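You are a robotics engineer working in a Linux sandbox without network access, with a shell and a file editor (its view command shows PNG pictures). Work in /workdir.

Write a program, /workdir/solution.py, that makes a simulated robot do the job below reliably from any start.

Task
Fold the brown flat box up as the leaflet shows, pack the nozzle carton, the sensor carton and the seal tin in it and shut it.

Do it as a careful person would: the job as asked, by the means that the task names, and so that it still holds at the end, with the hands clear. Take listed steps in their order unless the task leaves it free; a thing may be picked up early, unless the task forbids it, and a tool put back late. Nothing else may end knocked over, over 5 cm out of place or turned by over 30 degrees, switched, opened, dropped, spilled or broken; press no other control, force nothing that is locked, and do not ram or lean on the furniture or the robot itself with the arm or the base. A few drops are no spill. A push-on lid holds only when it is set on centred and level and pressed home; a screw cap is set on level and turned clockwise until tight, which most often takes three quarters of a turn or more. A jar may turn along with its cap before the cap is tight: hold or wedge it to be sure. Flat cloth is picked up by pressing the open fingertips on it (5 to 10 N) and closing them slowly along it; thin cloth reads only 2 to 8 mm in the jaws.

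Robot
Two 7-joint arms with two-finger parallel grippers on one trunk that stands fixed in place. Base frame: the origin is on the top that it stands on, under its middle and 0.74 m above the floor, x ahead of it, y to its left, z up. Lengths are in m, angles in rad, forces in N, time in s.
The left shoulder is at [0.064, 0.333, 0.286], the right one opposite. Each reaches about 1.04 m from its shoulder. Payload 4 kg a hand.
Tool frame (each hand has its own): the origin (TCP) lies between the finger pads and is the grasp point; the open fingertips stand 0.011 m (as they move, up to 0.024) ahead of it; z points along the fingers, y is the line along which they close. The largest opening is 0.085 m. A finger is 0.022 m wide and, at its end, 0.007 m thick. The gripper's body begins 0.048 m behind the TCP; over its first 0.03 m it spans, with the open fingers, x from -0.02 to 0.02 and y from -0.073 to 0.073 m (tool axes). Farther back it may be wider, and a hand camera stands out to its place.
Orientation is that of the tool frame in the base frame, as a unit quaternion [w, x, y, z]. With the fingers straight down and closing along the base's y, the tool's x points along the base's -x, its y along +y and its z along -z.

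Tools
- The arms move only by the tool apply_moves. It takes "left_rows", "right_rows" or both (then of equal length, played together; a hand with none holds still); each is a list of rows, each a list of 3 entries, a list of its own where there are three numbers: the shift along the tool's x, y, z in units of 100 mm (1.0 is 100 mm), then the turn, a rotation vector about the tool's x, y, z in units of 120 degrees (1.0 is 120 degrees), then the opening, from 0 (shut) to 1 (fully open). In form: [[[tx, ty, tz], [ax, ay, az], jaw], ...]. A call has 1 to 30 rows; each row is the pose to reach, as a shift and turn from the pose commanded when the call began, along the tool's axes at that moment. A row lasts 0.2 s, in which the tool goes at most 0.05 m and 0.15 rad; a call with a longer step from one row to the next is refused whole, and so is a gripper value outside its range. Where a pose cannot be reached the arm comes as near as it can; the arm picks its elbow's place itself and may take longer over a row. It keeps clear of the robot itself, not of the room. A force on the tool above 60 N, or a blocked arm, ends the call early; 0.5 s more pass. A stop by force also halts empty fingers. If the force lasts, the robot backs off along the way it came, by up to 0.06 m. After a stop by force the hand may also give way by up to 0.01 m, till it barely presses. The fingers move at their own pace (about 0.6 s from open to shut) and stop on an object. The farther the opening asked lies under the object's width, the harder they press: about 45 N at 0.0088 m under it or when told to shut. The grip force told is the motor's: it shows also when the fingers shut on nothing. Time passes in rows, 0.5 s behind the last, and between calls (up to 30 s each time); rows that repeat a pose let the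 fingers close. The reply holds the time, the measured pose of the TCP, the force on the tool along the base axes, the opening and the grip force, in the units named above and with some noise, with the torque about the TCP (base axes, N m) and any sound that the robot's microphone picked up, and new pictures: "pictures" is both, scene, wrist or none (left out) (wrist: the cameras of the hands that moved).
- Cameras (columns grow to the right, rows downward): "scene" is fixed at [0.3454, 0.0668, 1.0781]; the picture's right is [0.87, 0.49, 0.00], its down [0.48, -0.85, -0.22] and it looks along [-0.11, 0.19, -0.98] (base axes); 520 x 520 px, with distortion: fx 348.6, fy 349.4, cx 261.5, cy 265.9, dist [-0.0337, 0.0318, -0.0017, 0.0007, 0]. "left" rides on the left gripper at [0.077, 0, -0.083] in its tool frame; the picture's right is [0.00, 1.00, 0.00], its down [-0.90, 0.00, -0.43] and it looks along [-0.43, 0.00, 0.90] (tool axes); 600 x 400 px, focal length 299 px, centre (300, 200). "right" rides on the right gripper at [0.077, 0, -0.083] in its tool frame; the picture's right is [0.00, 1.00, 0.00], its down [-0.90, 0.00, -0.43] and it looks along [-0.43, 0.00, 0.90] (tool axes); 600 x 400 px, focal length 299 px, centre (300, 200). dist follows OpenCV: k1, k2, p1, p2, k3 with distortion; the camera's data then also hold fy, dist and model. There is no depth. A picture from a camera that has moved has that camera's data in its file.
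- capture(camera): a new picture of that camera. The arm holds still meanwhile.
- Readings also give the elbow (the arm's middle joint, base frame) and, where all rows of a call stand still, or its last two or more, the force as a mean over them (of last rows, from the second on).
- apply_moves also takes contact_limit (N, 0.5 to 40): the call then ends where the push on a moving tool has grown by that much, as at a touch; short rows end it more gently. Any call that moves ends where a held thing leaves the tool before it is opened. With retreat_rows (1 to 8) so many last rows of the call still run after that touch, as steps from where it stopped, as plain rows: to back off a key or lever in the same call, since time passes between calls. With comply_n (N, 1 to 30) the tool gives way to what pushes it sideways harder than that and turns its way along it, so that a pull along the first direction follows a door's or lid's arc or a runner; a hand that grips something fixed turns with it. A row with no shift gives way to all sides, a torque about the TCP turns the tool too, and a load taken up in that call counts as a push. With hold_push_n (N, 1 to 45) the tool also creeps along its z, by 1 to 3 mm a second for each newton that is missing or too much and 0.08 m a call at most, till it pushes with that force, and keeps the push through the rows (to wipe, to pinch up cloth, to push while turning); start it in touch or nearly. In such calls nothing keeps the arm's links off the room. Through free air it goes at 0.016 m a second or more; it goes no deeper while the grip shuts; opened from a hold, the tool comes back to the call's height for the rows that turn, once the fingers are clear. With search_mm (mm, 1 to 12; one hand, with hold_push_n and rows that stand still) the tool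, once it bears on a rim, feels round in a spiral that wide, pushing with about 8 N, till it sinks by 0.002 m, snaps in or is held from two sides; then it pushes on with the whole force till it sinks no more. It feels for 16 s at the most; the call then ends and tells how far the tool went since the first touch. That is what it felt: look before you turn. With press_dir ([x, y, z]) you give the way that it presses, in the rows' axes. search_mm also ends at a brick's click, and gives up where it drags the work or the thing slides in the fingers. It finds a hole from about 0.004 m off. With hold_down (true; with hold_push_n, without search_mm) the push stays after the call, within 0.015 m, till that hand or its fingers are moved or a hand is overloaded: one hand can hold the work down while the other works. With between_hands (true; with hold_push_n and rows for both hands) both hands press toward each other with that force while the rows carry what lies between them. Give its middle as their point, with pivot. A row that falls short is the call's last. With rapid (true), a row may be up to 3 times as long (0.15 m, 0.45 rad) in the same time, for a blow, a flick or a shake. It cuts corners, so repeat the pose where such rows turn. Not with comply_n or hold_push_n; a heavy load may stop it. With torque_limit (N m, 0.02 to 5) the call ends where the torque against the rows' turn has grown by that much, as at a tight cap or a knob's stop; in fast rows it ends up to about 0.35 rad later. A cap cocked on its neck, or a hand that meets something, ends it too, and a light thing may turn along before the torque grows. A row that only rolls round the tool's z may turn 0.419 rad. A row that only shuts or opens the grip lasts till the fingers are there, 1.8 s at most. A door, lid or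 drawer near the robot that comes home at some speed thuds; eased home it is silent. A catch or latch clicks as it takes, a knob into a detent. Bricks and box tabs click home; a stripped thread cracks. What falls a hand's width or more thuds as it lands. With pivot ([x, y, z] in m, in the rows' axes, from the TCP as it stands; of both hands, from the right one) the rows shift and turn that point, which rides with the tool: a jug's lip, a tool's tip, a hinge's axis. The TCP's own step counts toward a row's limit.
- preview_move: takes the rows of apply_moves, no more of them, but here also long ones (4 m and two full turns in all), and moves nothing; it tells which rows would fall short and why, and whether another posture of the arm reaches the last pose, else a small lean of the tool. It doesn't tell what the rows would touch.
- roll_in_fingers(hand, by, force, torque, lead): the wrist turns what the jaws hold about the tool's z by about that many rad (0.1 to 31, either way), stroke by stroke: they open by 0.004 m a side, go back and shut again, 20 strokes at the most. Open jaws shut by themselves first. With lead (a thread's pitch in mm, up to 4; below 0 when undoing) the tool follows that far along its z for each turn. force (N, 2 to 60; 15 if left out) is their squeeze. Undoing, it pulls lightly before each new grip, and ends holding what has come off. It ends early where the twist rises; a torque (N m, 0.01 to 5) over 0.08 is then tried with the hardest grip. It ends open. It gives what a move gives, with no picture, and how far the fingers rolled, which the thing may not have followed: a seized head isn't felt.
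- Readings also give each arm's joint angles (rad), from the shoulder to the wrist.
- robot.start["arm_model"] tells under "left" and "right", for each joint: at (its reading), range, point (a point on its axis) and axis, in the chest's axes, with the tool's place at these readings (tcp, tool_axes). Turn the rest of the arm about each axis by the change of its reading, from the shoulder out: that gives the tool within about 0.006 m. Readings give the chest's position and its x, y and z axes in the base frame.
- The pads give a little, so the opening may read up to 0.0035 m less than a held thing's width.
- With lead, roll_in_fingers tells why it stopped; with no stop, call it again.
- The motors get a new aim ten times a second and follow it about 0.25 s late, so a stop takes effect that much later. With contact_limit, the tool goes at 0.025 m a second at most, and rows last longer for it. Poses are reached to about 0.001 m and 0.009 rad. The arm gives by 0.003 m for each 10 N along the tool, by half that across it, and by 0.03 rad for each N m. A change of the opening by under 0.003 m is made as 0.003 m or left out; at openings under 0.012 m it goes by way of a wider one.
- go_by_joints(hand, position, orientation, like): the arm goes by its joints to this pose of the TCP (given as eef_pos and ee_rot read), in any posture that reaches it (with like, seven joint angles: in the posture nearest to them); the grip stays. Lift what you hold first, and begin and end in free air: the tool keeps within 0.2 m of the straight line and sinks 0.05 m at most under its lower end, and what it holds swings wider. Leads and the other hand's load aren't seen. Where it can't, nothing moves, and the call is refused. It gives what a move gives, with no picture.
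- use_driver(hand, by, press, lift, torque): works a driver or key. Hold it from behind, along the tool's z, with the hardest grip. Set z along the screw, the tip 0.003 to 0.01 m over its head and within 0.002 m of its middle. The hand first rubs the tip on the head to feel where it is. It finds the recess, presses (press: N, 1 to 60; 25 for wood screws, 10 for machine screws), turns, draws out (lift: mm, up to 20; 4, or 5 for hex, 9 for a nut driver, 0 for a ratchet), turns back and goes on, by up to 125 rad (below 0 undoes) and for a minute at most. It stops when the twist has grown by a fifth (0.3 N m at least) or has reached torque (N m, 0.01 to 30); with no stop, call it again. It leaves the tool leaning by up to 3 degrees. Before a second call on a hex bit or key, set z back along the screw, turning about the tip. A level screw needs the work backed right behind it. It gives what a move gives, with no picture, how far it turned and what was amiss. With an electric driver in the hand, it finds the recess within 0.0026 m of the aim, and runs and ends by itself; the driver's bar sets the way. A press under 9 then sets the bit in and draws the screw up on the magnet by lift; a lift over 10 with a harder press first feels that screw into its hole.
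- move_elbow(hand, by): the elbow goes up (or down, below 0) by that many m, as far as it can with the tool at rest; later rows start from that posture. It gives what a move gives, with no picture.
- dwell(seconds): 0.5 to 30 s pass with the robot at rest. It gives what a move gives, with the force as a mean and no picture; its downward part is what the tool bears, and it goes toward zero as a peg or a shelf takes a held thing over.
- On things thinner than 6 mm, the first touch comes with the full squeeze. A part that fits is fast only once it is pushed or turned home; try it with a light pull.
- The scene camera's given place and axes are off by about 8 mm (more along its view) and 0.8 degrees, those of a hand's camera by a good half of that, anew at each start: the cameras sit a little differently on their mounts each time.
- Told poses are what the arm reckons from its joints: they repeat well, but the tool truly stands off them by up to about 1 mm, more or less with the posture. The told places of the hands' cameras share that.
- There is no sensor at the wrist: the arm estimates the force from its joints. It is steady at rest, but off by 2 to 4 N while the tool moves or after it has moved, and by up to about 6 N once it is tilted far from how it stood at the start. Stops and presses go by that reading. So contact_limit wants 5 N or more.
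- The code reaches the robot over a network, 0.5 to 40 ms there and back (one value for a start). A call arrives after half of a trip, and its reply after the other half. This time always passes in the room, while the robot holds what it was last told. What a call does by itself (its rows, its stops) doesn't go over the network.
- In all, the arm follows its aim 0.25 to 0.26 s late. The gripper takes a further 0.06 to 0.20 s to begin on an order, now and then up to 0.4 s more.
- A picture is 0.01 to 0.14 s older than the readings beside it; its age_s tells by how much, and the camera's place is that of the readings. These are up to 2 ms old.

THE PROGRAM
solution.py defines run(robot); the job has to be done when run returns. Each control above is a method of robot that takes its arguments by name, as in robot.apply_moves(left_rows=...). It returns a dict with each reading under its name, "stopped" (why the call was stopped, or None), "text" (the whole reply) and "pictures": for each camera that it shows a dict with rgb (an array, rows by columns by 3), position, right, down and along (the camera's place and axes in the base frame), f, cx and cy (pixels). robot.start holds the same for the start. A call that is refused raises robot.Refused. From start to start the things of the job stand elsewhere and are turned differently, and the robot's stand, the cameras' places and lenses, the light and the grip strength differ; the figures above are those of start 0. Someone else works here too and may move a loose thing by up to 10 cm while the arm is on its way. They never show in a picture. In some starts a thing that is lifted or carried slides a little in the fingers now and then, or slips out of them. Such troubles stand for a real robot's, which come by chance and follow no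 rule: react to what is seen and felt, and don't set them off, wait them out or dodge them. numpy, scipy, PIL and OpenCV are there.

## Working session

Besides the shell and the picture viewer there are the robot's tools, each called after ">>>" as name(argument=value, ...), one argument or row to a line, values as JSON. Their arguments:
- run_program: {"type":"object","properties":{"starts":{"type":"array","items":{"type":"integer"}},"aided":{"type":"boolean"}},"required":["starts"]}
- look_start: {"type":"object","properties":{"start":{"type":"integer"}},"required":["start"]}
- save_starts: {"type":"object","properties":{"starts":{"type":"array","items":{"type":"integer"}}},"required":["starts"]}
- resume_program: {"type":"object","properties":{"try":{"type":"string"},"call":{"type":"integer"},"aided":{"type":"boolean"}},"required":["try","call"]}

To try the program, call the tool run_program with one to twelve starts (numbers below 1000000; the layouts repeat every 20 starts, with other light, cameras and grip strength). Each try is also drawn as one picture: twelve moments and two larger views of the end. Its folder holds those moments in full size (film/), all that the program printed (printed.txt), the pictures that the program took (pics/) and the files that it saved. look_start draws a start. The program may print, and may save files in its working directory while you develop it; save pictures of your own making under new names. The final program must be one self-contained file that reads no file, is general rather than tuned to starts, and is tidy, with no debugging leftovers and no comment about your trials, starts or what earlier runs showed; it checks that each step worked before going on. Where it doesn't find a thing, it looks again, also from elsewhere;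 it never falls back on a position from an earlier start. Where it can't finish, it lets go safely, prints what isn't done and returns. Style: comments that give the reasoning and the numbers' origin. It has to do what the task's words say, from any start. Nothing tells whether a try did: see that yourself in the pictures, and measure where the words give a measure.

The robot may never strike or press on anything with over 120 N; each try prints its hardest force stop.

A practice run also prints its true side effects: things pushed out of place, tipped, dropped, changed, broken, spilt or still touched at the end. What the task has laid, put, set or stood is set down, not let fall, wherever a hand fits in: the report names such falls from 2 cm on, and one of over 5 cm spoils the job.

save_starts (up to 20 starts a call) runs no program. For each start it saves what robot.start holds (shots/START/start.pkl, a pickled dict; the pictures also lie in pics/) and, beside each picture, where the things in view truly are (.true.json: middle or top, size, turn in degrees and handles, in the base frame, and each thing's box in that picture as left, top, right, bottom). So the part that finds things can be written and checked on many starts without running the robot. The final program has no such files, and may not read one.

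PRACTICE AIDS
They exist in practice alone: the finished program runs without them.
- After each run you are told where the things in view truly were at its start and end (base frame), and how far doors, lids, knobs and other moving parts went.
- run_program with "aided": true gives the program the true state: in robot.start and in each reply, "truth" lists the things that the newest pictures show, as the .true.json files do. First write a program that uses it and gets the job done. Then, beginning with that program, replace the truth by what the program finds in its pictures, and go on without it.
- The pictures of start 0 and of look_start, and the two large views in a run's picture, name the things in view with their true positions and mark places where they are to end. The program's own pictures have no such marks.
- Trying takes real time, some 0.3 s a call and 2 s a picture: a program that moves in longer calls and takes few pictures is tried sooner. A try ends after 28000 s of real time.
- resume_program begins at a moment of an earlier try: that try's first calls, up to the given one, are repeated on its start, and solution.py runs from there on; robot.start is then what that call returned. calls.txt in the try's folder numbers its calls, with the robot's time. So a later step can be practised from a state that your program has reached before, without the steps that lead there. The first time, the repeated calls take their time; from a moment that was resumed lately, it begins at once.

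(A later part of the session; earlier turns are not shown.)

```bash
cd /workdir; cat src/c_plan.py | head -300
```

```text
# ---------------------------------------------------------------------------------------------
# Strokes: what a hand does to the card, in the box's frame. Each comes in many variants (spot,
# roll, lean), since the arm bases, the mast and the leaflet leave room for only some of them.
#
# A crease yields at about 0.1 N m and springs back to about 0.6 of the farthest fold, less
# 4 degrees; it takes a few seconds to settle. So a panel that is to stand is bent to 160.
# ---------------------------------------------------------------------------------------------

Stroke = namedtuple("Stroke", "ways R cost")  # ways: (TCP, opening, step a row)

PAUSE = (0, 0, 0)  # the hand rests while the crease settles
BITE = 0.009  # the finger is sent this far past a cut edge; the arm gives, and pushes with about 12 N
PRESS = 0.009  # a pressing hand is sent this far under the card's face, for about 20 N
AT_EDGE = 4  # so many ways of a lift lead up to the push on the edge
WALL = 0.0492  # the walls' height, from crease to crease
RIM = WALL + CARD
HOLD_GAP = 0.06  # two fingertips this far apart keep the blank from turning
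REACH = 0.2022  # from the back wall's crease to the flap's, with the lid straight


def fingertip_path(crease, outward, track, R):
    """TCP ways that lead the shut fingers' lower leading corner along (out from the crease, height, step)."""
    to_tcp = -tip(0) * R[:, 2] + R[:, 0] * np.sign(R[:, 0] @ outward) * PAD + Z * FINGER * abs(R[2, 1])
    ways = []
    for out, height, step in track:
        ways.append((crease * [1, 1, 0] + outward * out + Z * height + to_tcp if step else ways[-1][0], 0.0, step))
    return ways


def edge_track(length, bite):
    """Down onto the bench beside a cut edge, and against it."""
    return [(length + 0.008, 0.07, 0.045), (length + 0.008, 0.008, 0.016), (length + 0.008, -0.0015, 0.005),
            (length - bite, -0.0015, 0.0035)]


def lift_track(length):
    """Flat card offers only its cut edge. Friction there carries it up; it falls back to about 25 degrees."""
    track = edge_track(length, BITE)
    for a in rad([6, 12, 18, 25, 32, 40, 48, 56]):
        track.append(((length - BITE) * np.cos(a), (length - BITE / 2) * np.sin(a) - 0.001, 0.0017 if a < 0.35 else 0.0032))
    return track + [(0.8 * length, 0.5 * length, 0.008), (length + 0.006, 0.25 * length, 0.008)]


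def face_track(radius, angles):
    """Where the outer face of a panel lies, that far from its crease, at these folds."""
    return [(radius * np.cos(a) + CARD / 2 * np.sin(a), radius * np.sin(a) + CARD / 2 * (1 - np.cos(a)), 0.007)
            for a in rad(angles)]


def pushes(crease, outward, spots, track, cameras=(1, -1), leans=(0, 10, -10, 20, -20)):
    """The narrow side of the fingers leads: it is flat right down to the bench, which their back is not."""
    along = np.abs(np.cross(outward, Z))
    strokes = []
    for spot, camera, lean in product(spots, cameras, leans):
        R = downward(outward * camera, 0, lean)
        strokes.append(Stroke(fingertip_path(crease + along * spot, outward, track, R), R, 0.0003 * abs(lean) + 0.03 * abs(spot)))
    return strokes


def flap_strokes(name, length, spots, until, flat):
    """Takes a panel's edge well up the finger, bends it to until, and follows it back so that it doesn't flick."""
    over = list(np.linspace(90, until, 8))
    track = (lift_track(length) if flat else [(length + 0.006, 0.07, 0.045)]) + [(length + 0.006, 0.003, 0.012)]
    track += [(length * np.cos(a) + CARD / 2, length * (np.sin(a) - 0.27), 0.007) for a in rad([20, 35, 50, 65, 78])]
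    track += face_track(0.73 * length, over) + [PAUSE] + face_track(0.73 * length, over[-2::-2] + [80])
    track += [(track[-1][0] + 0.01, 0.07, 0.015), (track[0][0], 0.07, 0.03)]
    return pushes(PANELS[name].crease, PANELS[name].outward, spots, track)


def front_strokes(side):
    """A push on the far edge would buckle the creases beyond the front wall, so they are lifted by a side edge."""
    strokes = pushes(-Y * 0.170, side * X, [0], edge_track(0.0816, 0.007))
    for ways, _, _ in strokes:
        start, at_edge = ways[0][0], ways[-1][0]
        ways += [(at_edge + 0.092 * np.array([0, 1 - np.cos(a), np.sin(a)]), 0.0, 0.003 + a / 200)
                 for a in rad([4, 10, 18, 26, 34, 42, 50, 58, 48, 38, 30])]
        ways += [(ways[-1][0] + side * X * 0.015, 0.0, 0.008), (start, 0.0, 0.03)]
    return strokes


def on_face(angles, name, radius):
    """The y and z of a point on a panel's outer face, that far from its crease."""
    R, t = panel_frames(angles)[name]
    return (R @ (PANELS[name].crease + PANELS[name].outward * radius - Z * CARD / 2) + t)[1:]


def jaw_strokes(spots, track, leans=(0, 10, -10, 20, -20)):
    """The fingers close along the box's y; the track gives (middle of the jaws, height of their ends, opening, step)."""
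    strokes = []
    for spot, camera, lean in product(spots, (X, -X), leans):
        R = downward(camera, lean)
        ways = [(np.array([spot, y, z + PAD * abs(R[2, 0])]) - tip(gap) * R[:, 2], gap, step) for y, z, gap, step in track]
        strokes.append(Stroke(ways, R, 0.0003 * abs(lean) + 0.03 * abs(spot)))
    return strokes


def roll_strokes(front, top, inner):
    """One finger stands the front wall up and lays the inner wall over the ears; then both pinch it home.

    All creases yield at about the same torque. The front wall's has the longest lever and folds
    first, as long as the finger rises faster than the far edge; then the wall top's, till it lies
    on the ears; then the inner wall's."""
    top, inner = max(top, 7), max(inner, 6)
    states = [(f, top, inner) for f in np.linspace(front - 12, 90, 9)]
    bends = [b for b in (30, 50, 70, 85, 100, 115, 130, 142, 152) if b > top + inner]
    states += [(90, min(b - max(inner, 12), 97), max(b - 97, inner, 12)) for b in bends]
    track = []
    for state in states:
        slope, angles = sum(state), dict(zip(("front", "top", "inner"), state))
        y, z = on_face(angles, "inner", np.interp(slope, [120, 180, 181], [0.033, 0.042, 0.035]))
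        if slope < 90:
            y, z = on_face(angles, "inner", WALL) - [0, 0.016]
        # Past the level it is the pad that pushes, no longer the finger's back; the outer finger closes in.
        pad = y - FINGER * (slope <= 180)
        gap = 0.06 if slope < 185 else pad + 0.083 + np.interp(slope, [190, 240], [0.012, 0.002])
        track.append((pad - gap / 2, z, gap, 0.006))
    (y, z, gap, _), (_, low, _, _) = track[0], track[-1]
    track = [(y - 0.004, 0.115, gap, 0.045), (y - 0.004, z, gap, 0.02)] + track[1:]
    track += [(-0.0845 + gap / 2, low, gap, 0.003) for gap in (0.022, 0.018, 0.014)]
    track += [(-0.0782, low - 0.002, gap, 0.003) for gap in (0.0, 0.0, 0.035)] + [(-0.0782, 0.11, 0.035, 0.02)]
    return jaw_strokes((0, -0.04, 0.04), track)


def ear_strokes(name, until):
    """The inner finger walks the ear round and crimps it against the side wall, which the outer finger backs."""
    side, outward = SIGN[name[-1]] * X, PANELS[name].outward
    crease = side * 0.0865 + outward * 0.078 + Z * 0.022
    strokes = []
    for camera, lean_x, lean_y in product((Y, -Y), (0, 12, -12, 22, -22), (0, 10, -10, 18, -18)):
        R = downward(camera, lean_x, lean_y)
        across = R[:, 1] * np.sign(R[:, 1] @ side)
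        # The corners of a pad, at the finger's end and level with the wall's upper edge.
        pad = np.array([x * R[:, 0] - up * R[:, 2] for x, up in product((-PAD, PAD), (0, 0.027))])
        finger = np.vstack([pad, pad - across * FINGER])
        round_ = []
        for a in rad(np.linspace(until, -55, 19)):  # folding the side wall over has bent the ear outward
            ear, face = outward * np.cos(a) - side * np.sin(a), side * np.cos(a) + outward * np.sin(a)
            inner = 0.039 * ear + (CARD / 2 - (finger @ face).min()) * face
            slack = np.interp(a, rad([100, 140]), [0.009, 0])  # the outer finger has to pass the wall's end first
            gap = max(0.014, (CARD / 2 + slack - inner @ side - (pad @ side).min()) / (across @ side))
            round_.append((crease + inner + across * gap / 2 - tip(gap) * R[:, 2], gap, 0.009))
        (first, gap, _), (crimp, narrow, _), (last, wide, _) = round_[-1], round_[0], round_[7]
        above = Z * 0.06
        ways = [(first + above, gap, 0.04), (first, gap, 0.012), *round_[-2::-1], (crimp, narrow, 0), *round_[1:8],
                (last + above, wide, 0.015), (first + above, gap, 0.03)]
        strokes.append(Stroke(ways, R, 0.0002 * abs(lean_x) + 0.0003 * abs(lean_y)))
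    return strokes


def back_strokes():
    """Pushed while it lies flat, the lid would fold instead of the back wall. Drawn up by the flap, it stays straight."""
    def arc(angles, gap, step):
        return [(0.0815 + (REACH + 0.002) * np.cos(a), 0.018 + (REACH + 0.002) * np.sin(a), gap, step) for a in rad(angles)]

    track = [(0.0835 + REACH, 0.08, 0.06, 0.045)] + arc([0], 0.06, 0.015) + arc([0, 0, *range(5, 66, 10)], 0.0, 0.011)
    track += arc([65], 0.0, 0) + arc([55, 43, 31], 0.0, 0.014) + arc([31], 0.04, 0.014)
    return jaw_strokes((0, -0.03, 0.03), track + [(track[-1][0], 0.17, 0.04, 0.02)], (0, 12, -12, 22, -22, 30, -30))


def lid_track(angles, step):
    """On the lid's outer face, drawing back from its edge as it comes down, to leave room for the other hand."""
    return [(*on_face({"back": 90, "lid": a}, "lid", np.interp(a, [12, 55], [0.125, 0.08])), step) for a in angles]


# The far edge rests 0.024 up the finger while the back wall rises. At 50 degrees the lid no longer
# shoves the box; at 68 the flap swings free over the wall top; at 83 it is well inside.
SWEEP = [(0.30, 0.14, 0.045), (0.30, 0.036, 0.03)]
SWEEP += [(0.0815 + REACH * np.cos(a), REACH * np.sin(a) - 0.024, 0.011) for a in rad(range(20, 91, 10))]
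LID_STAGES = [SWEEP + lid_track([12, 22, 32, 41, 50], 0.008), lid_track([60, 68], 0.005), lid_track([75, 83], 0.003),
              lid_track([87, 91], 0.003), [(0.0, 0.12, 0.012)]]
TUCK_LEAN = 22  # the other hand leans out this far, clear of the flap's edge
ON_WALL = (-0.077, RIM + 0.006 * np.tan(rad(TUCK_LEAN)))  # its fingers' end rests on the wall's outer edge


def tuck_track():
    """The side of the fingers folds the flap in by its edge, which stays 0.009 up them."""
    edges = [on_face({"back": 90, "lid": 67, "flap": f}, "flap", 0.0406) for f in (50, 60, 70, 80, 90, 98, 103)]
    return [(y + 0.009 * np.tan(rad(TUCK_LEAN)), max(z - 0.009, 0.0595), 0.004) for y, z in edges]


def wall_holds():
    """Shut fingers pressed on the wall top from outside."""
    y, z = ON_WALL
    track = [(-y, z + 0.06, 0.045), (-y, z + 0.005, 0.015), (-y, z - PRESS, 0.004)]
    strokes = []
    for spot, lean in product((0, -0.035, 0.035), (0, 12, -12, 22, -22)):
        R = downward(-Y, TUCK_LEAN, lean)
        strokes.append(Stroke(fingertip_path(X * spot, -Y, track, R), R, 0.0002 * abs(lean) + 0.05 * abs(spot)))
    return strokes


def holds(x_range, y_range, obstacles, rows=4):
    """Both fingertips pressed on the card within these bounds, clear of the card that stands or will rise."""
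    tree, balls = cKDTree(obstacles), tool_balls(HOLD_GAP)
    strokes = []
    for roll, lean in product(rad(np.arange(0, 360, 45)), (0, 12, -12, 24, -24)):
        R = downward(heading(roll), lean)
        spread = np.abs(R[:2, 1]) * (HOLD_GAP + FINGER) / 2
        for x, y in product(np.linspace(x_range[0] + spread[0], x_range[1] - spread[0], 4),
                            np.linspace(y_range[0] + spread[1], y_range[1] - spread[1], rows)):
            p = np.array([x, y, CARD + PAD * abs(R[2, 0])]) - tip(HOLD_GAP) * R[:, 2]
            column = np.vstack([p + Z * up + balls[:, :3] @ R.T for up in (0, 0.02, 0.04)])
            if (tree.query(column)[0] - np.tile(balls[:, 3], 3)).min() > 0.005:
                ways = [(p + Z * 0.06, HOLD_GAP, 0.045), (p + Z * 0.005, HOLD_GAP, 0.015), (p - Z * PRESS, HOLD_GAP, 0.004)]
                strokes.append(Stroke(ways, R, 0.0002 * abs(lean)))
    return strokes


def swept(angles, name, folds):
    """The card that stands, and the room that one panel passes through."""
    return raised(np.vstack([card_points({**angles, name: fold}) for fold in folds]))


# ---------------------------------------------------------------------------------------------
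# Choosing among the variants. A margin is the least room left, in m.
# ---------------------------------------------------------------------------------------------

ROOMY = 0.02  # more room than this counts for nothing


class Room:
    """What stands on the bench besides the box."""

    def __init__(self):
        self.leaflet = (2, 0, 0)  # middle of its front edge, and the way in which it leans back; far off till seen
        self.bench = None  # x from, x to, y from, y to
        self.items = {}  # name: place

    def on_bench(self, points):
        """How far the points lie inside the bench's edges."""
        x0, x1, y0, y1 = self.bench
        return np.minimum(points[..., :2] - [x0, y0], [x1, y1] - points[..., :2]).min(axis=-1)

    @staticmethod
    def robot_distance(points):
        """To the arm bases and the mast, which leans back by 1 in 4; all are about 0.1 across."""
        x, y, z = np.moveaxis(points, -1, 0)
        bases = np.maximum(np.hypot(x - 0.06, np.abs(y) - 0.33), z - 0.3)
        return np.minimum(bases, np.hypot(x + 0.25 * z, y)) - 0.05

    def leaflet_distance(self, points):
        """It is 0.42 wide, 0.193 deep and 0.265 tall, and its face slopes back by 0.52 in 1."""
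        depth, across, z = np.moveaxis(unplaced(self.leaflet, points), -1, 0)
        return np.maximum.reduce([np.abs(across) - 0.21, (0.52 * z - depth) / 1.127, z - 0.265, depth - 0.193])

    def item_distance(self, points, name):
        local = np.abs(unplaced(self.items[name], points)) - [*np.array(ITEMS[name]) / 2, ITEM_HEIGHT]
        return local.max(axis=-1)

    def hand_distance(self, points, items=()):
        # The robot's own guard keeps 0.008 more. The pegboard stands beyond the limits in x, before or behind.
        x = points[..., 0]
        return np.minimum.reduce([self.robot_distance(points) - 0.008, self.leaflet_distance(points), 0.56 - x, x + 0.27]
                                 + [self.item_distance(points, name) for name in items])

    def card_margin(self, points, place, items=()):
        """Flat card slips under the rims of the arm bases and the mast; standing card does not."""
        points = placed(place, points)
        margins = [self.robot_distance(raised(points)).min(initial=1), self.leaflet_distance(points).min(),
                   self.on_bench(placed(place, PANELS["base"].outline)).min() + OVERHANG]
        return min(margins + [self.item_distance(points, name).min() for name in items])


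OVERHANG = 0.03  # the base may stand out over the bench's edge by a sixth of its width


class Variants:
    """The variants of a stroke, with the room that each takes up on its way, and down and up from travel height."""

    def __init__(self, strokes):
        self.strokes = strokes
        self.cost = np.array([s.cost for s in strokes])
        self.camera = np.array([s.R[:, 0] for s in strokes])
        self.spot = np.array([s.ways[len(s.ways) // 2][0] for s in strokes])
        telling = self._telling(strokes[0].ways)
        balls, wrists = [], []
        for ways, R, _ in strokes:
            poses = [ways[i][:2] for i in telling]
            ends = [ways[0]] + [ways[-1]] * (len(ways) > 3)
            poses += [(np.array([p[0], p[1], z]), gap) for p, gap, _ in ends for z in (0.16, 0.24, HIGH)]
            balls.append(np.vstack([hand_balls(p, R, gap) for p, gap in poses]))
            wrists.append([p - WRIST * R[:, 2] for p, _ in poses])
        self.balls, self.wrists = np.array(balls), np.array(wrists)

    @staticmethod
    def _telling(ways):
        chosen = [0]
        for i, (p, _, _) in enumerate(ways):
            if min(np.linalg.norm(p - ways[j][0]) for j in chosen) > 0.025:
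                chosen.append(i)
        lowest = int(np.argmin([p[2] for p, _, _ in ways]))
        return sorted({*chosen, lowest})

    def margins(self, hand, place, room, items=(), card=None):
        reach = reach_margin(hand, placed(place, self.wrists), (self.camera @ rot(Z * place[2]).T)[:, None])
        margin = np.minimum(reach.min(axis=1), ROOMY)
        able = margin > 0
        balls = self.balls[able]
```

```bash
cd /workdir; cat src/c_plan.py | tail -n +301
```

```text
        points = placed(place, balls[..., :3])
        clear = room.hand_distance(points, items)
        if card is not None:
            clear = np.minimum(clear, card.query(points)[0])
        margin[able] = np.minimum(margin[able], (clear - balls[..., 3]).min(axis=1, initial=1))
        return margin


def reach_margin(hand, wrist, camera):
    """The elbow folds till the wrist is 0.245 from the shoulder; the last joint ends with the camera toward it."""
    arm = wrist - SHOULDER[hand]
    facing = (unit(arm[..., :2]) * unit(camera[..., :2])).sum(axis=-1)
    return np.minimum.reduce([(np.hypot(arm[..., 0], arm[..., 1]) - 0.24) / 2, (0.72 - np.linalg.norm(arm, axis=-1)) / 2,
                              (facing + 0.9) / 10])


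def to_segment(points, start, ends):
    """Distances on the bench plan from points (j, n, 2) to the segments from start to ends (k, 2), least over n."""
    way = ends - start
    offset = points - start
    along = np.clip(offset @ way.T / (way ** 2).sum(-1), 0, 1)
    return np.linalg.norm(offset[:, :, None] - along[..., None] * way, axis=-1).min(axis=1)


Plan = namedtuple("Plan", "score hand stroke hold choice")
NO_PLAN = Plan(-1, None, None, None, None)


def plan_alone(variants, places, room, items=(), hands=HANDS):
    """The best hand and variant for a stroke that has to fit at all these places."""
    best = NO_PLAN
    for hand in hands:
        margin = np.min([variants.margins(hand, place, room, items) for place in places], axis=0)
        score = np.where(margin > 0.002, margin - variants.cost, -1)
        if score.max() > best.score:
            best = Plan(score.max(), hand, variants.strokes[score.argmax()], None, score.argmax())
    return best


class Fold:
    """A stroke of one hand while the other holds the box down. A lift gives the outward side of the edge it pushes."""

    def __init__(self, strokes, holding, card, edge=None, lever_limit=0.04):
        self.work, self.hold, self.card, self.edge = Variants(strokes), Variants(holding), card, edge
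        still = self.hold.balls[:, :len(tool_balls(0)) * 2]
        self.apart = np.array([self._apart(balls, still) for balls in self.work.balls])
        self.cost = self.work.cost[:, None] + self.hold.cost
        self.pressed = np.array([[p + R @ [0, side * gap / 2, tip(gap)] for side in (1, -1)]
                                 for (*_, (p, gap, _)), R, _ in holding])
        if edge is not None:
            self.feet = np.array([s.ways[AT_EDGE - 2][0] + tip(0) * s.R[:, 2] for s in strokes])
            # A push that passes the holding fingers far off would turn the blank under them.
            lever = np.abs((self.feet[:, None] - self.pressed.mean(axis=1)) @ np.cross(edge, Z))
            self.cost = self.cost + 0.05 * lever + np.maximum(lever - lever_limit, 0)

    @staticmethod
    def _apart(moving, still):
        moving = moving[moving[:, 3] > 0.015]
        still = still[:, still[0, :, 3] > 0.015]
        square = (still[..., :3] ** 2).sum(-1)[..., None] + (moving[:, :3] ** 2).sum(-1) - 2 * still[..., :3] @ moving[:, :3].T
        return (np.sqrt(np.maximum(square, 0)) - still[..., 3:] - moving[:, 3]).min(axis=(1, 2))

    def plan(self, place, room, items=()):
        best = NO_PLAN
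        if room.card_margin(self.card, place, items) < 0.002:
            return best
        for hand in HANDS:
            other = OTHER[hand]
            work = self.work.margins(hand, place, room, items)
            if self.edge is not None:
                # The fingertip presses on the bench. Just off the bench it would catch on that edge, not the card's.
                inside = room.on_bench(placed(place, self.feet))
                work[(inside < -0.004) & (inside > -0.036)] = -1
            j = np.flatnonzero(work > 0)
            if not len(j):
                continue
            hold = self.hold.margins(other, place, room, items)
            k = np.flatnonzero((hold > 0) & (room.on_bench(placed(place, self.pressed)).min(axis=1) > 0.004))
            if not len(k):
                continue
            # The forearms run from the wrists toward their bases, and may neither cross nor pass the other wrist.
            moving = placed(place, self.work.wrists[j])[..., :2]
            still = placed(place, self.hold.wrists[k, 0])[:, :2]
            forearms = np.minimum(to_segment(moving, SHOULDER[other][:2], still),
                                  to_segment(still[:, None], SHOULDER[hand][:2], moving[:, 0]).T) - 0.115
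            forearms[np.sign(SHOULDER[hand][1]) * (moving[:, :1, 1] - still[:, 1]) < -0.09] = -1
            margin = np.minimum.reduce([self.apart[np.ix_(j, k)], forearms, np.minimum(work[j, None], hold[k])])
            score = np.where(margin > 0, margin - self.cost[np.ix_(j, k)], -1)
            a, b = np.unravel_index(np.argmax(score), score.shape)
            if score[a, b] > best.score:
                best = Plan(score[a, b], hand, self.work.strokes[j[a]], self.hold.strokes[k[b]], (j[a], k[b]))
        return best

    def distrust(self, plan):
        """A stroke that has failed is next tried in another variant, if there is one."""
        self.cost[plan.choice[0]] += 0.006
        self.cost[:, plan.choice[1]] += 0.006


BASE = (-0.072, 0.072), (-0.066, 0.066)  # where fingertips are well on the base
LID = (-0.068, 0.068), (0.145, 0.27)
SIDES = ("side+", "side-")
EARS = ("front ear+", "front ear-", "back ear+", "back ear-")
FRONT_EDGES = ("front+", "front-")
WINGS = ("wing+", "wing-")
WALLS_UP = dict.fromkeys(SIDES, 86)
EARS_IN = {**WALLS_UP, **dict.fromkeys(EARS, 85)}
TRAY = {**EARS_IN, **dict.fromkeys(SIDES + ("front", "top", "inner"), 90)}
READY = {**TRAY, **dict.fromkeys(WINGS, 93), "flap": 60}


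@lru_cache(None)
def fold_for(name, flat=True):
    """The fold that brings this panel up, whichever of its fellows stand already."""
    outward = PANELS[name].outward if name in PANELS else None
    edge = outward if flat else None
    if name in SIDES:
        strokes = flap_strokes(name, WALL, (0, -0.03, 0.03, -0.06, 0.06), 162, flat)
        holding = holds(*BASE, swept(WALLS_UP, name, range(15, 165, 15)))
        return Fold(strokes, holding, swept({}, name, range(15, 165, 15)), edge)
    if name in EARS:
        holding = holds(BASE[0], sorted(outward[1] * np.array([0.06, -0.18])), swept(EARS_IN, name, range(0, 180, 15)), 6)
        return Fold(ear_strokes(name, 165), holding, swept(WALLS_UP, name, (-30, 0, 30, 60)))
    if name in FRONT_EDGES:
        card = swept(EARS_IN, "front", range(15, 75, 10))
        return Fold(front_strokes(SIGN[name[-1]]), holds(*BASE, card, 5), card, SIGN[name[-1]] * X, 0.125)
    if name == "back":
        return Fold(back_strokes(), wall_holds(), swept(READY, "back", range(0, 70, 8)))
    if name == "lid":
        strokes = pushes(np.zeros(3), Y, (0, -0.035, 0.035), sum(LID_STAGES, []), [1], (0, 12, -12, 22, -22, 30, -30))
        return Fold(strokes, wall_holds(), swept(READY, "back", range(20, 95, 8)))
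    if name == "flap":
        # The flap must stay springy: its push on the front wall is all that keeps the lid shut.
        strokes = flap_strokes(name, 0.0406, (0, -0.025, 0.025, -0.05, 0.05), 118, flat)
    else:
        strokes = flap_strokes(name, 0.0413, (0.014, -0.012, 0.04), 164, flat)
    holding = holds(*LID, swept(READY, name, range(15, 180, 15)))
    return Fold(strokes, holding, swept(TRAY, name, range(15, 105, 15)), edge)


@lru_cache(None)
def roll_for(front, top, inner):
    card = np.vstack([swept(EARS_IN, "front", range(30, 105, 15)), swept({**EARS_IN, "front": 90}, "top", range(30, 180, 30))])
    return Fold(roll_strokes(front, top, inner), holds(BASE[0], (0, 0.115), card, 5), card)


@lru_cache(None)
def seats():
    """Shut fingers pressed on the wall top, to click its tabs into the base."""
    track = [(-0.0775, RIM + 0.06, 0.0, 0.045), (-0.0775, RIM + 0.006, 0.0, 0.015), (-0.0775, RIM - 0.005, 0.0, 0.003)]
    return Variants(jaw_strokes((0, -0.03, 0.03), track))


@lru_cache(None)
def pinches(name):
    """Grips on a standing side wall, by which the box is slid."""
    strokes = []
    for spot, side, lean in product((0, -0.04, 0.04), (1, -1), (0, 15, -15, 30, -30)):
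        R = downward(Y * side, lean)
        p = np.array([SIGN[name[-1]] * 0.0865, spot, 0.026 + PAD * abs(R[2, 0])]) - tip(0) * R[:, 2]
        strokes.append(Stroke([(p + Z * 0.06, 0.04, 0.045), (p, 0.04, 0.012)], R, 0.0002 * abs(lean) + 0.05 * abs(spot)))
    return Variants(strokes)


def between(a, b, fraction):
    return np.array(a) + fraction * np.array([b[0] - a[0], b[1] - a[1], wrap(b[2] - a[2])])


def plan_slide(angles, start, end, room, items):
    """The hand and the grip that can slide the box straight from start to end."""
    count = int(np.hypot(*np.subtract(end, start)[:2]) / 0.03 + abs(wrap(end[2] - start[2])) / 0.12) + 2
    places = [between(start, end, f) for f in np.linspace(0, 1, count)]
    points = card_points(angles)
    margins = [room.card_margin(points, place, items) for place in places]
    if min(margins[1:]) < min(0.004, margins[0] - 0.001):
        return NO_PLAN
    return max([plan_alone(pinches(side), places, room, items) for side in SIDES if angles.get(side, 0) > 60] + [NO_PLAN],
               key=lambda plan: plan.score)


# Where the items go, in the box's frame: a finger's room apart, clear of the wings, which come down
# along the side walls, and of the flap, which swings in behind the front wall.
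SLOTS = {"nozzle carton": (-0.031, -0.017), "sensor carton": (-0.011, 0.046), "seal tin": (0.043, -0.014)}
GRIP_LEANS = (0, 15, -15, 30, -30)


@lru_cache(None)
def grips(name, slack, floor):
    """The jaws round an item's width, open by slack more, with their ends just over the floor that it lies on."""
    width = ITEMS[name][1]
    strokes = []
    for roll, lean in product(range(0, 360, 30 if name == "seal tin" else 180), GRIP_LEANS):
        R = downward(heading(rad(roll)), lean)
        p = Z * (floor + 0.004 + PAD * abs(R[2, 0])) - tip(width) * R[:, 2]
        ways = [(p + Z * 0.08, width + slack, 0.045), (p + Z * 0.03, width + slack, 0.02), (p, width + slack, 0.008)]
        strokes.append(Stroke(ways, R, 0.0002 * abs(lean)))
    return Variants(strokes)


Carry = namedtuple("Carry", "score hand take put target")


def plan_carry(name, target, room, box, angles, hands=HANDS):
    """The hand and the grips to take an item and to set it down at target; the lean has to be the same in both."""
    card = cKDTree(placed(box, np.vstack([raised(card_points(angles)), Z * 9])))
    others = [other for other in room.items if other != name]
    ends = [(grips(name, slack, floor_at(box, angles, place)), place) for slack, place in ((0.02, room.items[name]), (0.008, target))]
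    best = Carry(-1, None, None, None, None)
    for hand in hands:
        scores = []
        for variants, place in ends:
            margin = variants.margins(hand, place, room, others, card)
            scores.append(np.where(margin > 0, margin - variants.cost, -1).reshape(-1, len(GRIP_LEANS)))
        worse = np.minimum(*(score.max(axis=0) for score in scores))
        lean = worse.argmax()
        if worse[lean] > best.score:
            take, put = (variants.strokes[score[:, lean].argmax() * len(GRIP_LEANS) + lean] for (variants, _), score in zip(ends, scores))
            best = Carry(worse[lean], hand, take, put, np.array(target))
    return best


def floor_at(box, angles, place):
    x, y, _ = unplaced(box, [place[0], place[1], 0])
    return CARD if abs(x) < 0.0865 and -0.0815 < y < (0.28 if angles.get("back", 0) < 10 else 0.0815) else 0.0


LENS = np.array([0.077, 0, -0.083])
LENS_AXES = np.array([[0, 1, 0], [-0.9, 0, -0.43], [-0.43, 0, 0.9]])  # right, down and along, in the tool's axes


def plan_view(hand, points, room, rolls=(0, 40, -40, 80, -80), apart_from=None):
    """A score and a pose at travel height from which the hand's camera shows the most of these points, the most squarely."""
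    middle = (points.min(axis=0) + points.max(axis=0)) / 2
    points = points[::len(points) // 60 + 1]
    out = middle - SHOULDER[hand]
    bearing = np.clip(np.arctan2(out[1], out[0]), -0.6, 0.6)
    p = (grid((-0.16, 0.17), (-0.16, 0.17), 0.04, HIGH) + middle * [1, 1, 0]).reshape(-1, 3)
    best = -np.inf, None, None
    for roll, lean in product(rolls, (0, 15, -12)):
        R = downward(heading(bearing + rad(roll)), lean)
        eye, wrist = p + R @ LENS, p - WRIST * R[:, 2]
        rays = points - eye[:, None]
        right, down, along = np.moveaxis(rays @ R @ LENS_AXES.T, -1, 0)
        shown = (np.abs(right) < 0.95 * along) & (down > -0.63 * along) & (down < 0.13 * along)
        shown &= room.robot_distance(points - rays * np.linspace(0.1, 0.8, 5)[:, None, None, None]).min(axis=0) > 0
        score = shown.mean(axis=1) - 0.6 * np.linalg.norm((eye - middle)[:, :2], axis=1) - 0.0004 * abs(roll)
        if apart_from is not None:
            score += 1.5 * np.minimum(np.linalg.norm(eye - apart_from, axis=1), 0.15)
        balls = tool_balls(OPEN)
        clear = (room.hand_distance(p[:, None] + balls[:, :3] @ R.T) - balls[:, 3]).min(axis=1)
        reach = reach_margin(hand, wrist, R[:, 0])
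        off_other = np.linalg.norm((wrist - SHOULDER[OTHER[hand]])[:, :2], axis=1) > 0.22
        score[(clear < 0.015) | (reach < -0.01) | ~off_other | (np.linalg.norm(wrist - SHOULDER[hand], axis=1) > 0.7)] = -np.inf
        if score.max() > best[0]:
            best = score.max(), p[score.argmax()], R
    return best
```

```bash
cd /workdir; cat src/d_job.py
```

```text
# ---------------------------------------------------------------------------------------------
# The job: look, do the first thing that is still to do, look again.
# ---------------------------------------------------------------------------------------------

GOOD = 0.003  # a plan with this score is worth taking without moving the box first
FAIR = -0.012  # and one with this, once it has been moved
TRIES = 4
SURVEY = [(0.30, 0.50, 10), (0.32, 0.48, -25), (0.30, 0.14, -25), (0.26, 0.13, 15)]  # x, y to the own side, lean


class Job:
    def __init__(self, robot):
        self.robot = robot
        self.room = Room()
        self.arms = Arms(robot, self.room)
        self.cameras = {hand: Camera() for hand in HANDS}
        self.place = None
        self.angles = dict.fromkeys(PANELS, 0.0)
        self.seated = False
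        self.tries = Counter()

    # Looking

    def view(self, hand):
        view = View(self.robot.capture(camera=hand)["pictures"][hand], self.cameras[hand])
        view.hide(self.arms.balls(OTHER[hand]))
        view.fill(view.clear, placed(self.room.leaflet, LEAFLET), 0)
        return view

    def view_of(self, hand, points, **options):
        _, p, R = plan_view(hand, points, self.room, **options)
        if p is None:
            raise Snag(f"the {hand} hand has nowhere to look from")
        self.arms.make_way(OTHER[hand], p)
        self.arms.swing(hand, p, R, OPEN)
        return self.view(hand)

    def sweep(self):
        """Pictures of the whole bench, and of what lies behind the arm bases."""
        views = []
        for hand in HANDS:
            self.arms.make_way(OTHER[hand], np.zeros(3))
            for x, y, lean in SURVEY:
                self.arms.swing(hand, np.array([x, y * np.sign(SHOULDER[hand][1]), 0.45]), downward(X, lean), OPEN)
                views.append(self.view(hand))
        return views

    def survey(self):
        """Finds everything. The flat blank is a known pattern, seen from many sides, and so also tells how the cameras sit."""
        arms = self.arms
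        for hand in HANDS:
            arms.rise(hand)
        for hand in sorted(HANDS, key=lambda h: -abs(arms.p[h][1])):
            arms.swing(hand, *from_polar(hand, [rad(25) * np.sign(SHOULDER[hand][1]), 0.33, HIGH, 0, 0, 0]))
            arms.elbow_up(hand)
        views = self.sweep()
        for camera in self.cameras.values():
            learn_blue(camera, [view for view in views if view.camera is camera])
        plan = BenchPlan(views)
        self.place = plan.blank()
        self.room.leaflet = plan.leaflet(self.place)
        close = [self.view_of(hand, placed(self.place, card_points({})), rolls=[roll])
                 for hand in HANDS[::-1] for roll in (-65, 0, 65)]
        self.place, _ = fit_place(views + close, self.place, {}, list(self.cameras.values()), (12, 8, 4, 3))
        plan = BenchPlan(views)
        self.room.bench, self.room.leaflet = plan.edges, plan.leaflet(self.place)
        for view in views:
            view.fill(view.clear, placed(self.room.leaflet, LEAFLET), 0)
        for name in ITEMS:
            self.note_item(name, views + close)

    def note_item(self, name, views, near=None):
        found = [sighting for view in views for sighting in sightings(view, name, self.room, near)]
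        score, place = max(found, key=lambda sighting: sighting[0], default=(0, None))
        if score > 0.5:
            self.room.items[name] = place
        return score > 0.5

    def find_item(self, name):
        """Looks where it was last seen, then all over the bench."""
        if name in self.room.items:
            points = placed(self.room.items[name], ring(0, 0, 0, 0.1))
            hand = max(HANDS, key=lambda h: plan_view(h, points, self.room)[0])
            if self.note_item(name, [self.view_of(hand, points)]):
                return
        if not self.note_item(name, self.sweep()):
            self.room.items.pop(name, None)
            raise Snag(f"the {name} is not in sight")

    def box_views(self):
        points = placed(self.place, card_points(self.angles))
        hand = max(HANDS, key=lambda h: plan_view(h, points, self.room)[0] - 0.3 * np.linalg.norm((self.arms.p[h] - points.mean(axis=0))[:2]))
        first = self.view_of(hand, points)
        return [first, self.view_of(hand, points, apart_from=first.eye)]

    def look(self, moving=()):
        """Measures where the box lies and how it is folded; the moving panels may stand anyhow."""
        views = self.box_views()
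        self.place, self.angles = measure_box(views, self.place, self.angles, moving)
        for name, place in list(self.room.items.items()):
            self.note_item(name, views, place)

    # Strokes

    def in_world(self, stroke, place=None):
        place = self.place if place is None else place
        return [(placed(place, p), gap, step) for p, gap, step in stroke.ways], rot(Z * place[2]) @ stroke.R

    def span(self, stroke, place=None):
        """Where the TCP and the wrist come in a stroke."""
        ways, R = self.in_world(stroke, place)
        points = np.array([p for p, _, _ in ways])
        return np.vstack([points, points - WRIST * R[:, 2]])

    def hover(self, hand, stroke, place=None, gap=None):
        ways, R = self.in_world(stroke, place)
        (x, y, _), first_gap, _ = ways[0]
        self.arms.swing(hand, np.array([x, y, HIGH]), R, first_gap if gap is None else gap)

    def hold_down(self, hand, stroke, force=28):
        """The arm's stiffness varies with its posture, from 2 to 3 N a mm, so the push is trimmed by the force reading."""
        arms = self.arms
        self.hover(hand, stroke)
        free = arms.force(hand)[2]
        arms.follow(hand, *self.in_world(stroke))
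        give, missing = arms.give(hand)[2], force - (arms.force(hand)[2] - free)
        if not 0.004 < give < PRESS + 0.005:
            raise Snag("the holding hand did not come down on the card")
        if missing > 3:
            arms.go(hand, arms.p[hand] - Z * min(missing / 2400, 0.005), step=0.004)

    def lift(self, hand, stroke, outward):
        """Feels where the cut edge is, by how far the arm gives, and makes the stroke from there."""
        arms = self.arms
        ways, R = self.in_world(stroke)
        outward = rot(Z * self.place[2]) @ outward
        arms.follow(hand, ways[:AT_EDGE], R)
        shift = np.zeros(3)
        bite = (ways[AT_EDGE - 2][0] - ways[AT_EDGE - 1][0]) @ outward - 0.008
        for _ in range(3):
            give = arms.give(hand) @ outward
            # A sixth of the bite goes into the pads and the blank's creep.
            shift += outward * (1.2 * give - bite)
            if give > 0.003:
                return arms.follow(hand, [(p + shift, gap, step) for p, gap, step in ways[AT_EDGE - 1:]], R)
            arms.go(hand, ways[AT_EDGE - 1][0] + shift, step=0.003)
        raise Snag("the finger found no edge")

    def shut_lid(self, plan):
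        """One hand brings the lid over; the other holds the box till then, and folds the flap in as it comes down."""
        arms, hand, tucker = self.arms, plan.hand, OTHER[plan.hand]
        ways, R = self.in_world(plan.stroke)
        ends = np.cumsum([len(stage) for stage in LID_STAGES])
        over, low, dipped, home, off = (ways[a:b] for a, b in zip([0, *ends], ends))
        spot = (plan.hold.ways[0][0] + tip(0) * plan.hold.R[:, 2]) * X

        def tuck(track):
            path = fingertip_path(spot, -Y, [(-y, z, step) for y, z, step in track], plan.hold.R)
            arms.follow(tucker, *self.in_world(Stroke(path, plan.hold.R, 0)))

        arms.follow(hand, over, R)
        tuck([(-0.08, 0.060, 0.005), (-0.108, 0.075, 0.01)])
        arms.follow(hand, low, R)
        tuck(tuck_track())
        # Card that meets card edge-on would be crushed: the hand stops at a touch.
        dipping = arms.follow(hand, dipped, R, contact_limit=15)
        tuck([(-0.10, 0.065, 0.005)])
        if dipping:
            arms.follow(hand, home, R, contact_limit=15)
        arms.follow(hand, off, R)

    def fold(self, name, plan):
        arms, hand, holder, fold = self.arms, plan.hand, OTHER[plan.hand], self.fold_for(name)
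        fold.distrust(plan)
        arms.make_way(hand, self.span(plan.hold))
        self.hold_down(holder, plan.hold, 20 if name in ("back", "lid") else 28)
        self.hover(hand, plan.stroke)
        if name == "lid":
            self.shut_lid(plan)
        elif fold.edge is None:
            arms.follow(hand, *self.in_world(plan.stroke))
        else:
            self.lift(hand, plan.stroke, fold.edge)
        arms.make_way(hand, self.span(plan.hold))
        arms.rise(holder)

    def seat(self, plan):
        arms = self.arms
        arms.make_way(OTHER[plan.hand], self.span(plan.stroke))
        self.hover(plan.hand, plan.stroke)
        arms.follow(plan.hand, *self.in_world(plan.stroke))
        for _ in range(3):
            if arms.clicks < 2 and arms.give(plan.hand)[2] < 0.009:
                arms.go(plan.hand, arms.p[plan.hand] - Z * 0.003, step=0.003)
        arms.rise(plan.hand)

    def slide(self, plan, end):
        hand, arms = plan.hand, self.arms
        arms.make_way(OTHER[hand], np.vstack([self.span(plan.stroke), self.span(plan.stroke, end)]))
        self.hover(hand, plan.stroke)
        arms.follow(hand, *self.in_world(plan.stroke))
        arms.grip(hand, 0.0)
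        p, R = plan.stroke.ways[-1][0], plan.stroke.R
        count = int(np.hypot(*np.subtract(end, self.place)[:2]) / 0.014 + abs(wrap(end[2] - self.place[2])) / 0.05) + 2
        places = [between(self.place, end, f) for f in np.arange(1, count + 1) / count]
        self.place = np.array(end)
        arms.play(hand, [(placed(place, p), rot(Z * place[2]) @ R, 0.0) for place in places], carrying=True)
        arms.grip(hand, 0.03)
        arms.rise(hand)

    def carry(self, name, plan):
        """Takes an item, after a last look from just above it, and sets it down at the plan's target."""
        arms, hand, width = self.arms, plan.hand, ITEMS[name][1]
        place = self.room.items[name]
        arms.make_way(OTHER[hand], np.vstack([self.span(plan.take, place), self.span(plan.put, plan.target)]))
        self.hover(hand, plan.take, place, OPEN)
        ways, R = self.in_world(plan.take, place)
        arms.go(hand, ways[0][0] + Z * 0.02)
        if not self.note_item(name, [self.view(hand)], place):
            raise Snag(f"the {name} has been moved")
        seen = self.room.items[name]
        seen[2] = place[2] + (0 if name == "seal tin" else wrap(2 * (seen[2] - place[2])) / 2)
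        if np.hypot(*(seen - place)[:2]) > 0.012 or abs(seen[2] - place[2]) > rad(15):
            raise Snag(f"the {name} has been moved")
        arms.follow(hand, *self.in_world(plan.take, seen))
        arms.grip(hand, width - 0.009)
        if abs(arms.opening(hand) - width) > 0.006:
            raise Snag(f"the fingers missed the {name}")
        # It travels as low as the way allows, in case it slips.
        ways, R = self.in_world(plan.put, plan.target)
        above, down = ways[0][0], ways[-1][0]
        for height in (above[2], 0.2, HIGH):
            room, rows = arms.route(hand, (arms.p[hand] * [1, 1, 0] + Z * height, arms.R[hand]),
                                    (above * [1, 1, 0] + Z * height, R), arms.gap[hand])
            if room > min(plan.score, 0.01):
                break
        arms.rise(hand, height, carrying=True)
        arms.play(hand, rows, carrying=True)
        arms.go(hand, down + Z * 0.022, step=0.025, carrying=True)
        if abs(arms.opening(hand) - width) > 0.006:
            raise Snag(f"the {name} slipped out")
        self.room.items[name] = plan.target
        arms.go(hand, down - Z * 0.001, step=0.005, carrying=True, contact_limit=6)
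        arms.grip(hand, ways[-1][1])
        arms.rise(hand)

    # Deciding

    def fold_for(self, name):
        if name == "inner":
            return roll_for(*(max(4 * round(self.angles[n] / 4), low) for n, low in (("front", 22), ("top", 0), ("inner", 0))))
        return fold_for(name, self.angles.get(name, 0) < 15)

    def slot(self, name, box):
        return np.array([*placed(box, [*SLOTS[name], 0])[:2], box[2]])

    def packed(self, name):
        if name not in self.room.items:
            return False
        corners = unplaced(self.place, placed(self.room.items[name], item_corners(name)))
        return np.abs(corners[:, 0]).max() < 0.078 and -0.052 < corners[:, 1].min() and corners[:, 1].max() < 0.076

    def plan(self, name, place, items):
        if name == "seat":
            return plan_alone(seats(), [place], self.room, items)
        if name in ITEMS:
            return plan_carry(name, self.slot(name, place), self.room, place, self.angles)
        return self.fold_for(name).plan(place, self.room, items)

    def due(self):
        """What may be done next, by the leaflet's order, and what comes after it."""
        angles = self.angles
        if not self.seated:
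            if angles["front"] < 15:
                # With its ears in, a side can't be bent over any more.
                sides = [side for side in SIDES if angles[side] < 87 and angles["front ear" + side[-1]] < 30 > angles["back ear" + side[-1]]]
                if sides:
                    return sides, EARS
                ears = [ear for ear in EARS if angles[ear] < 78]
                return (ears, FRONT_EDGES + ("inner",)) if ears else (FRONT_EDGES, ("inner",) + WINGS)
            return ["inner" if angles["top"] + angles["inner"] < 160 else "seat"], WINGS
        if angles["back"] < 15:
            flaps = [wing for wing in WINGS if angles[wing] < 88] + ["flap"] * (angles["flap"] < 45)
            if flaps:
                return flaps, ("back", "lid")
        loose = [name for name in SLOTS if not self.packed(name)]
        if loose and angles["back"] + angles["lid"] < 100:
            return loose[:1], ("back", "lid")
        if angles["back"] < 15:
            return ["back"], ("lid",)
        return ["lid"] * (angles["back"] + angles["lid"] < 170), ()

    def on_bench(self):
        return [name for name in self.room.items if not self.packed(name)]

    def better_place(self, names, later):
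        """Where to slide the box for one of these steps and as many others as may be, and the items that lie in the way."""
        room, points, items = self.room, card_points(self.angles), self.on_bench()
        square = np.round(self.place[2] / np.pi) * np.pi
        places = [np.array([x, y, square + turn])
                  for x, y, turn in product(np.arange(0.02, 0.31, 0.015), np.arange(-0.3, 0.31, 0.025), rad([0, 14, -14, 28, -28]))]
        places = [place for place in places if room.card_margin(points, place) > 0.006] + [self.place]

        def merit(place, items):
            scores = np.array([self.plan(name, place, items).score for name in names])
            if scores.max() < FAIR:
                return -1
            further = [self.plan(name, place, items).score for name in later] if scores.min() > GOOD else []
            worth = scores.max() + 0.008 * (np.sum(scores > GOOD + 0.002) - 1) * (names != FRONT_EDGES) + 0.004 * np.sum(np.array(further) > GOOD + 0.002)
            return worth - 0.02 * np.hypot(*(place - self.place)[:2]) - 0.005 * abs(place[2] - square)

        best = -1, None, None, None
        for worth, place in sorted(((merit(place, ()), place) for place in places), key=lambda entry: -entry[0]):
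            if worth <= best[0]:
                break
            if place is not self.place and not plan_slide(self.angles, self.place, place, room, ()).hand:
                continue
            for count in range(len(items) + 1):
                for gone in combinations(items, count):
                    rest = [name for name in items if name not in gone]
                    slide = None if place is self.place else plan_slide(self.angles, self.place, place, room, rest)
                    if worth - 0.006 * count > best[0] and (slide is None or slide.hand):
                        best = max(best, (merit(place, rest) - 0.006 * count, place, slide, gone), key=lambda entry: entry[0])
        return best[1:]

    def put_aside(self, name):
        """Sets an item down clear of all the bench that the box may need, where it is easy to take again."""
        room, start = self.room, self.room.items[name]
        square = np.round(self.place[2] / np.pi) * np.pi
        card = placed(self.place, card_points(self.angles))
        spots = grid((-0.2, 0.5), (-0.7, 0.7), 0.04).reshape(-1, 3)
        x, y, _ = unplaced((0.17, 0, square), spots).T
        outside = np.maximum(np.abs(x) - 0.17, np.abs(y - 0.09) - 0.42)
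        free = np.minimum.reduce([room.on_bench(spots), room.leaflet_distance(spots), cKDTree(card).query(spots)[0]]
                                 + [room.item_distance(spots, other) for other in room.items if other != name])
        worth = np.minimum(outside, 0.06) + np.minimum(free, 0.08) - 0.03 * np.linalg.norm(spots[:, :2] - start[:2], axis=1)
        best = -1, None
        for i in sorted(np.flatnonzero((free > 0.06) & (outside > 0)), key=lambda i: -worth[i])[:60]:
            for hand in HANDS:
                out = spots[i] - SHOULDER[hand]
                plan = plan_carry(name, (*spots[i, :2], np.arctan2(out[1], out[0])), room, self.place, self.angles, [hand])
                if plan.hand and worth[i] + 3 * plan.score > best[0]:
                    best = worth[i] + 3 * plan.score, plan
        if best[1] is None:
            raise GiveUp(f"no hand can take the {name}")
        self.carry(name, best[1])

    def step(self, names, later):
        items = self.on_bench()
        name, plan = max(((name, self.plan(name, self.place, items)) for name in names), key=lambda entry: entry[1].score)
        if plan.score < (FAIR if self.moved else GOOD):
            place, slide, gone = self.better_place(names, later)
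            if gone:
                return self.put_aside(gone[0])
            if slide:
                self.moved = True
                self.slide(slide, place)
                return self.look()
            if not plan.hand:
                raise GiveUp("no room for the " + " or ".join(names))
        self.moved = False
        if name in ITEMS:
            self.carry(name, plan)
        elif name == "seat":
            self.seat(plan)
            self.seated = True
        else:
            self.fold(name, plan)
        self.look([name])

    moved = False
```

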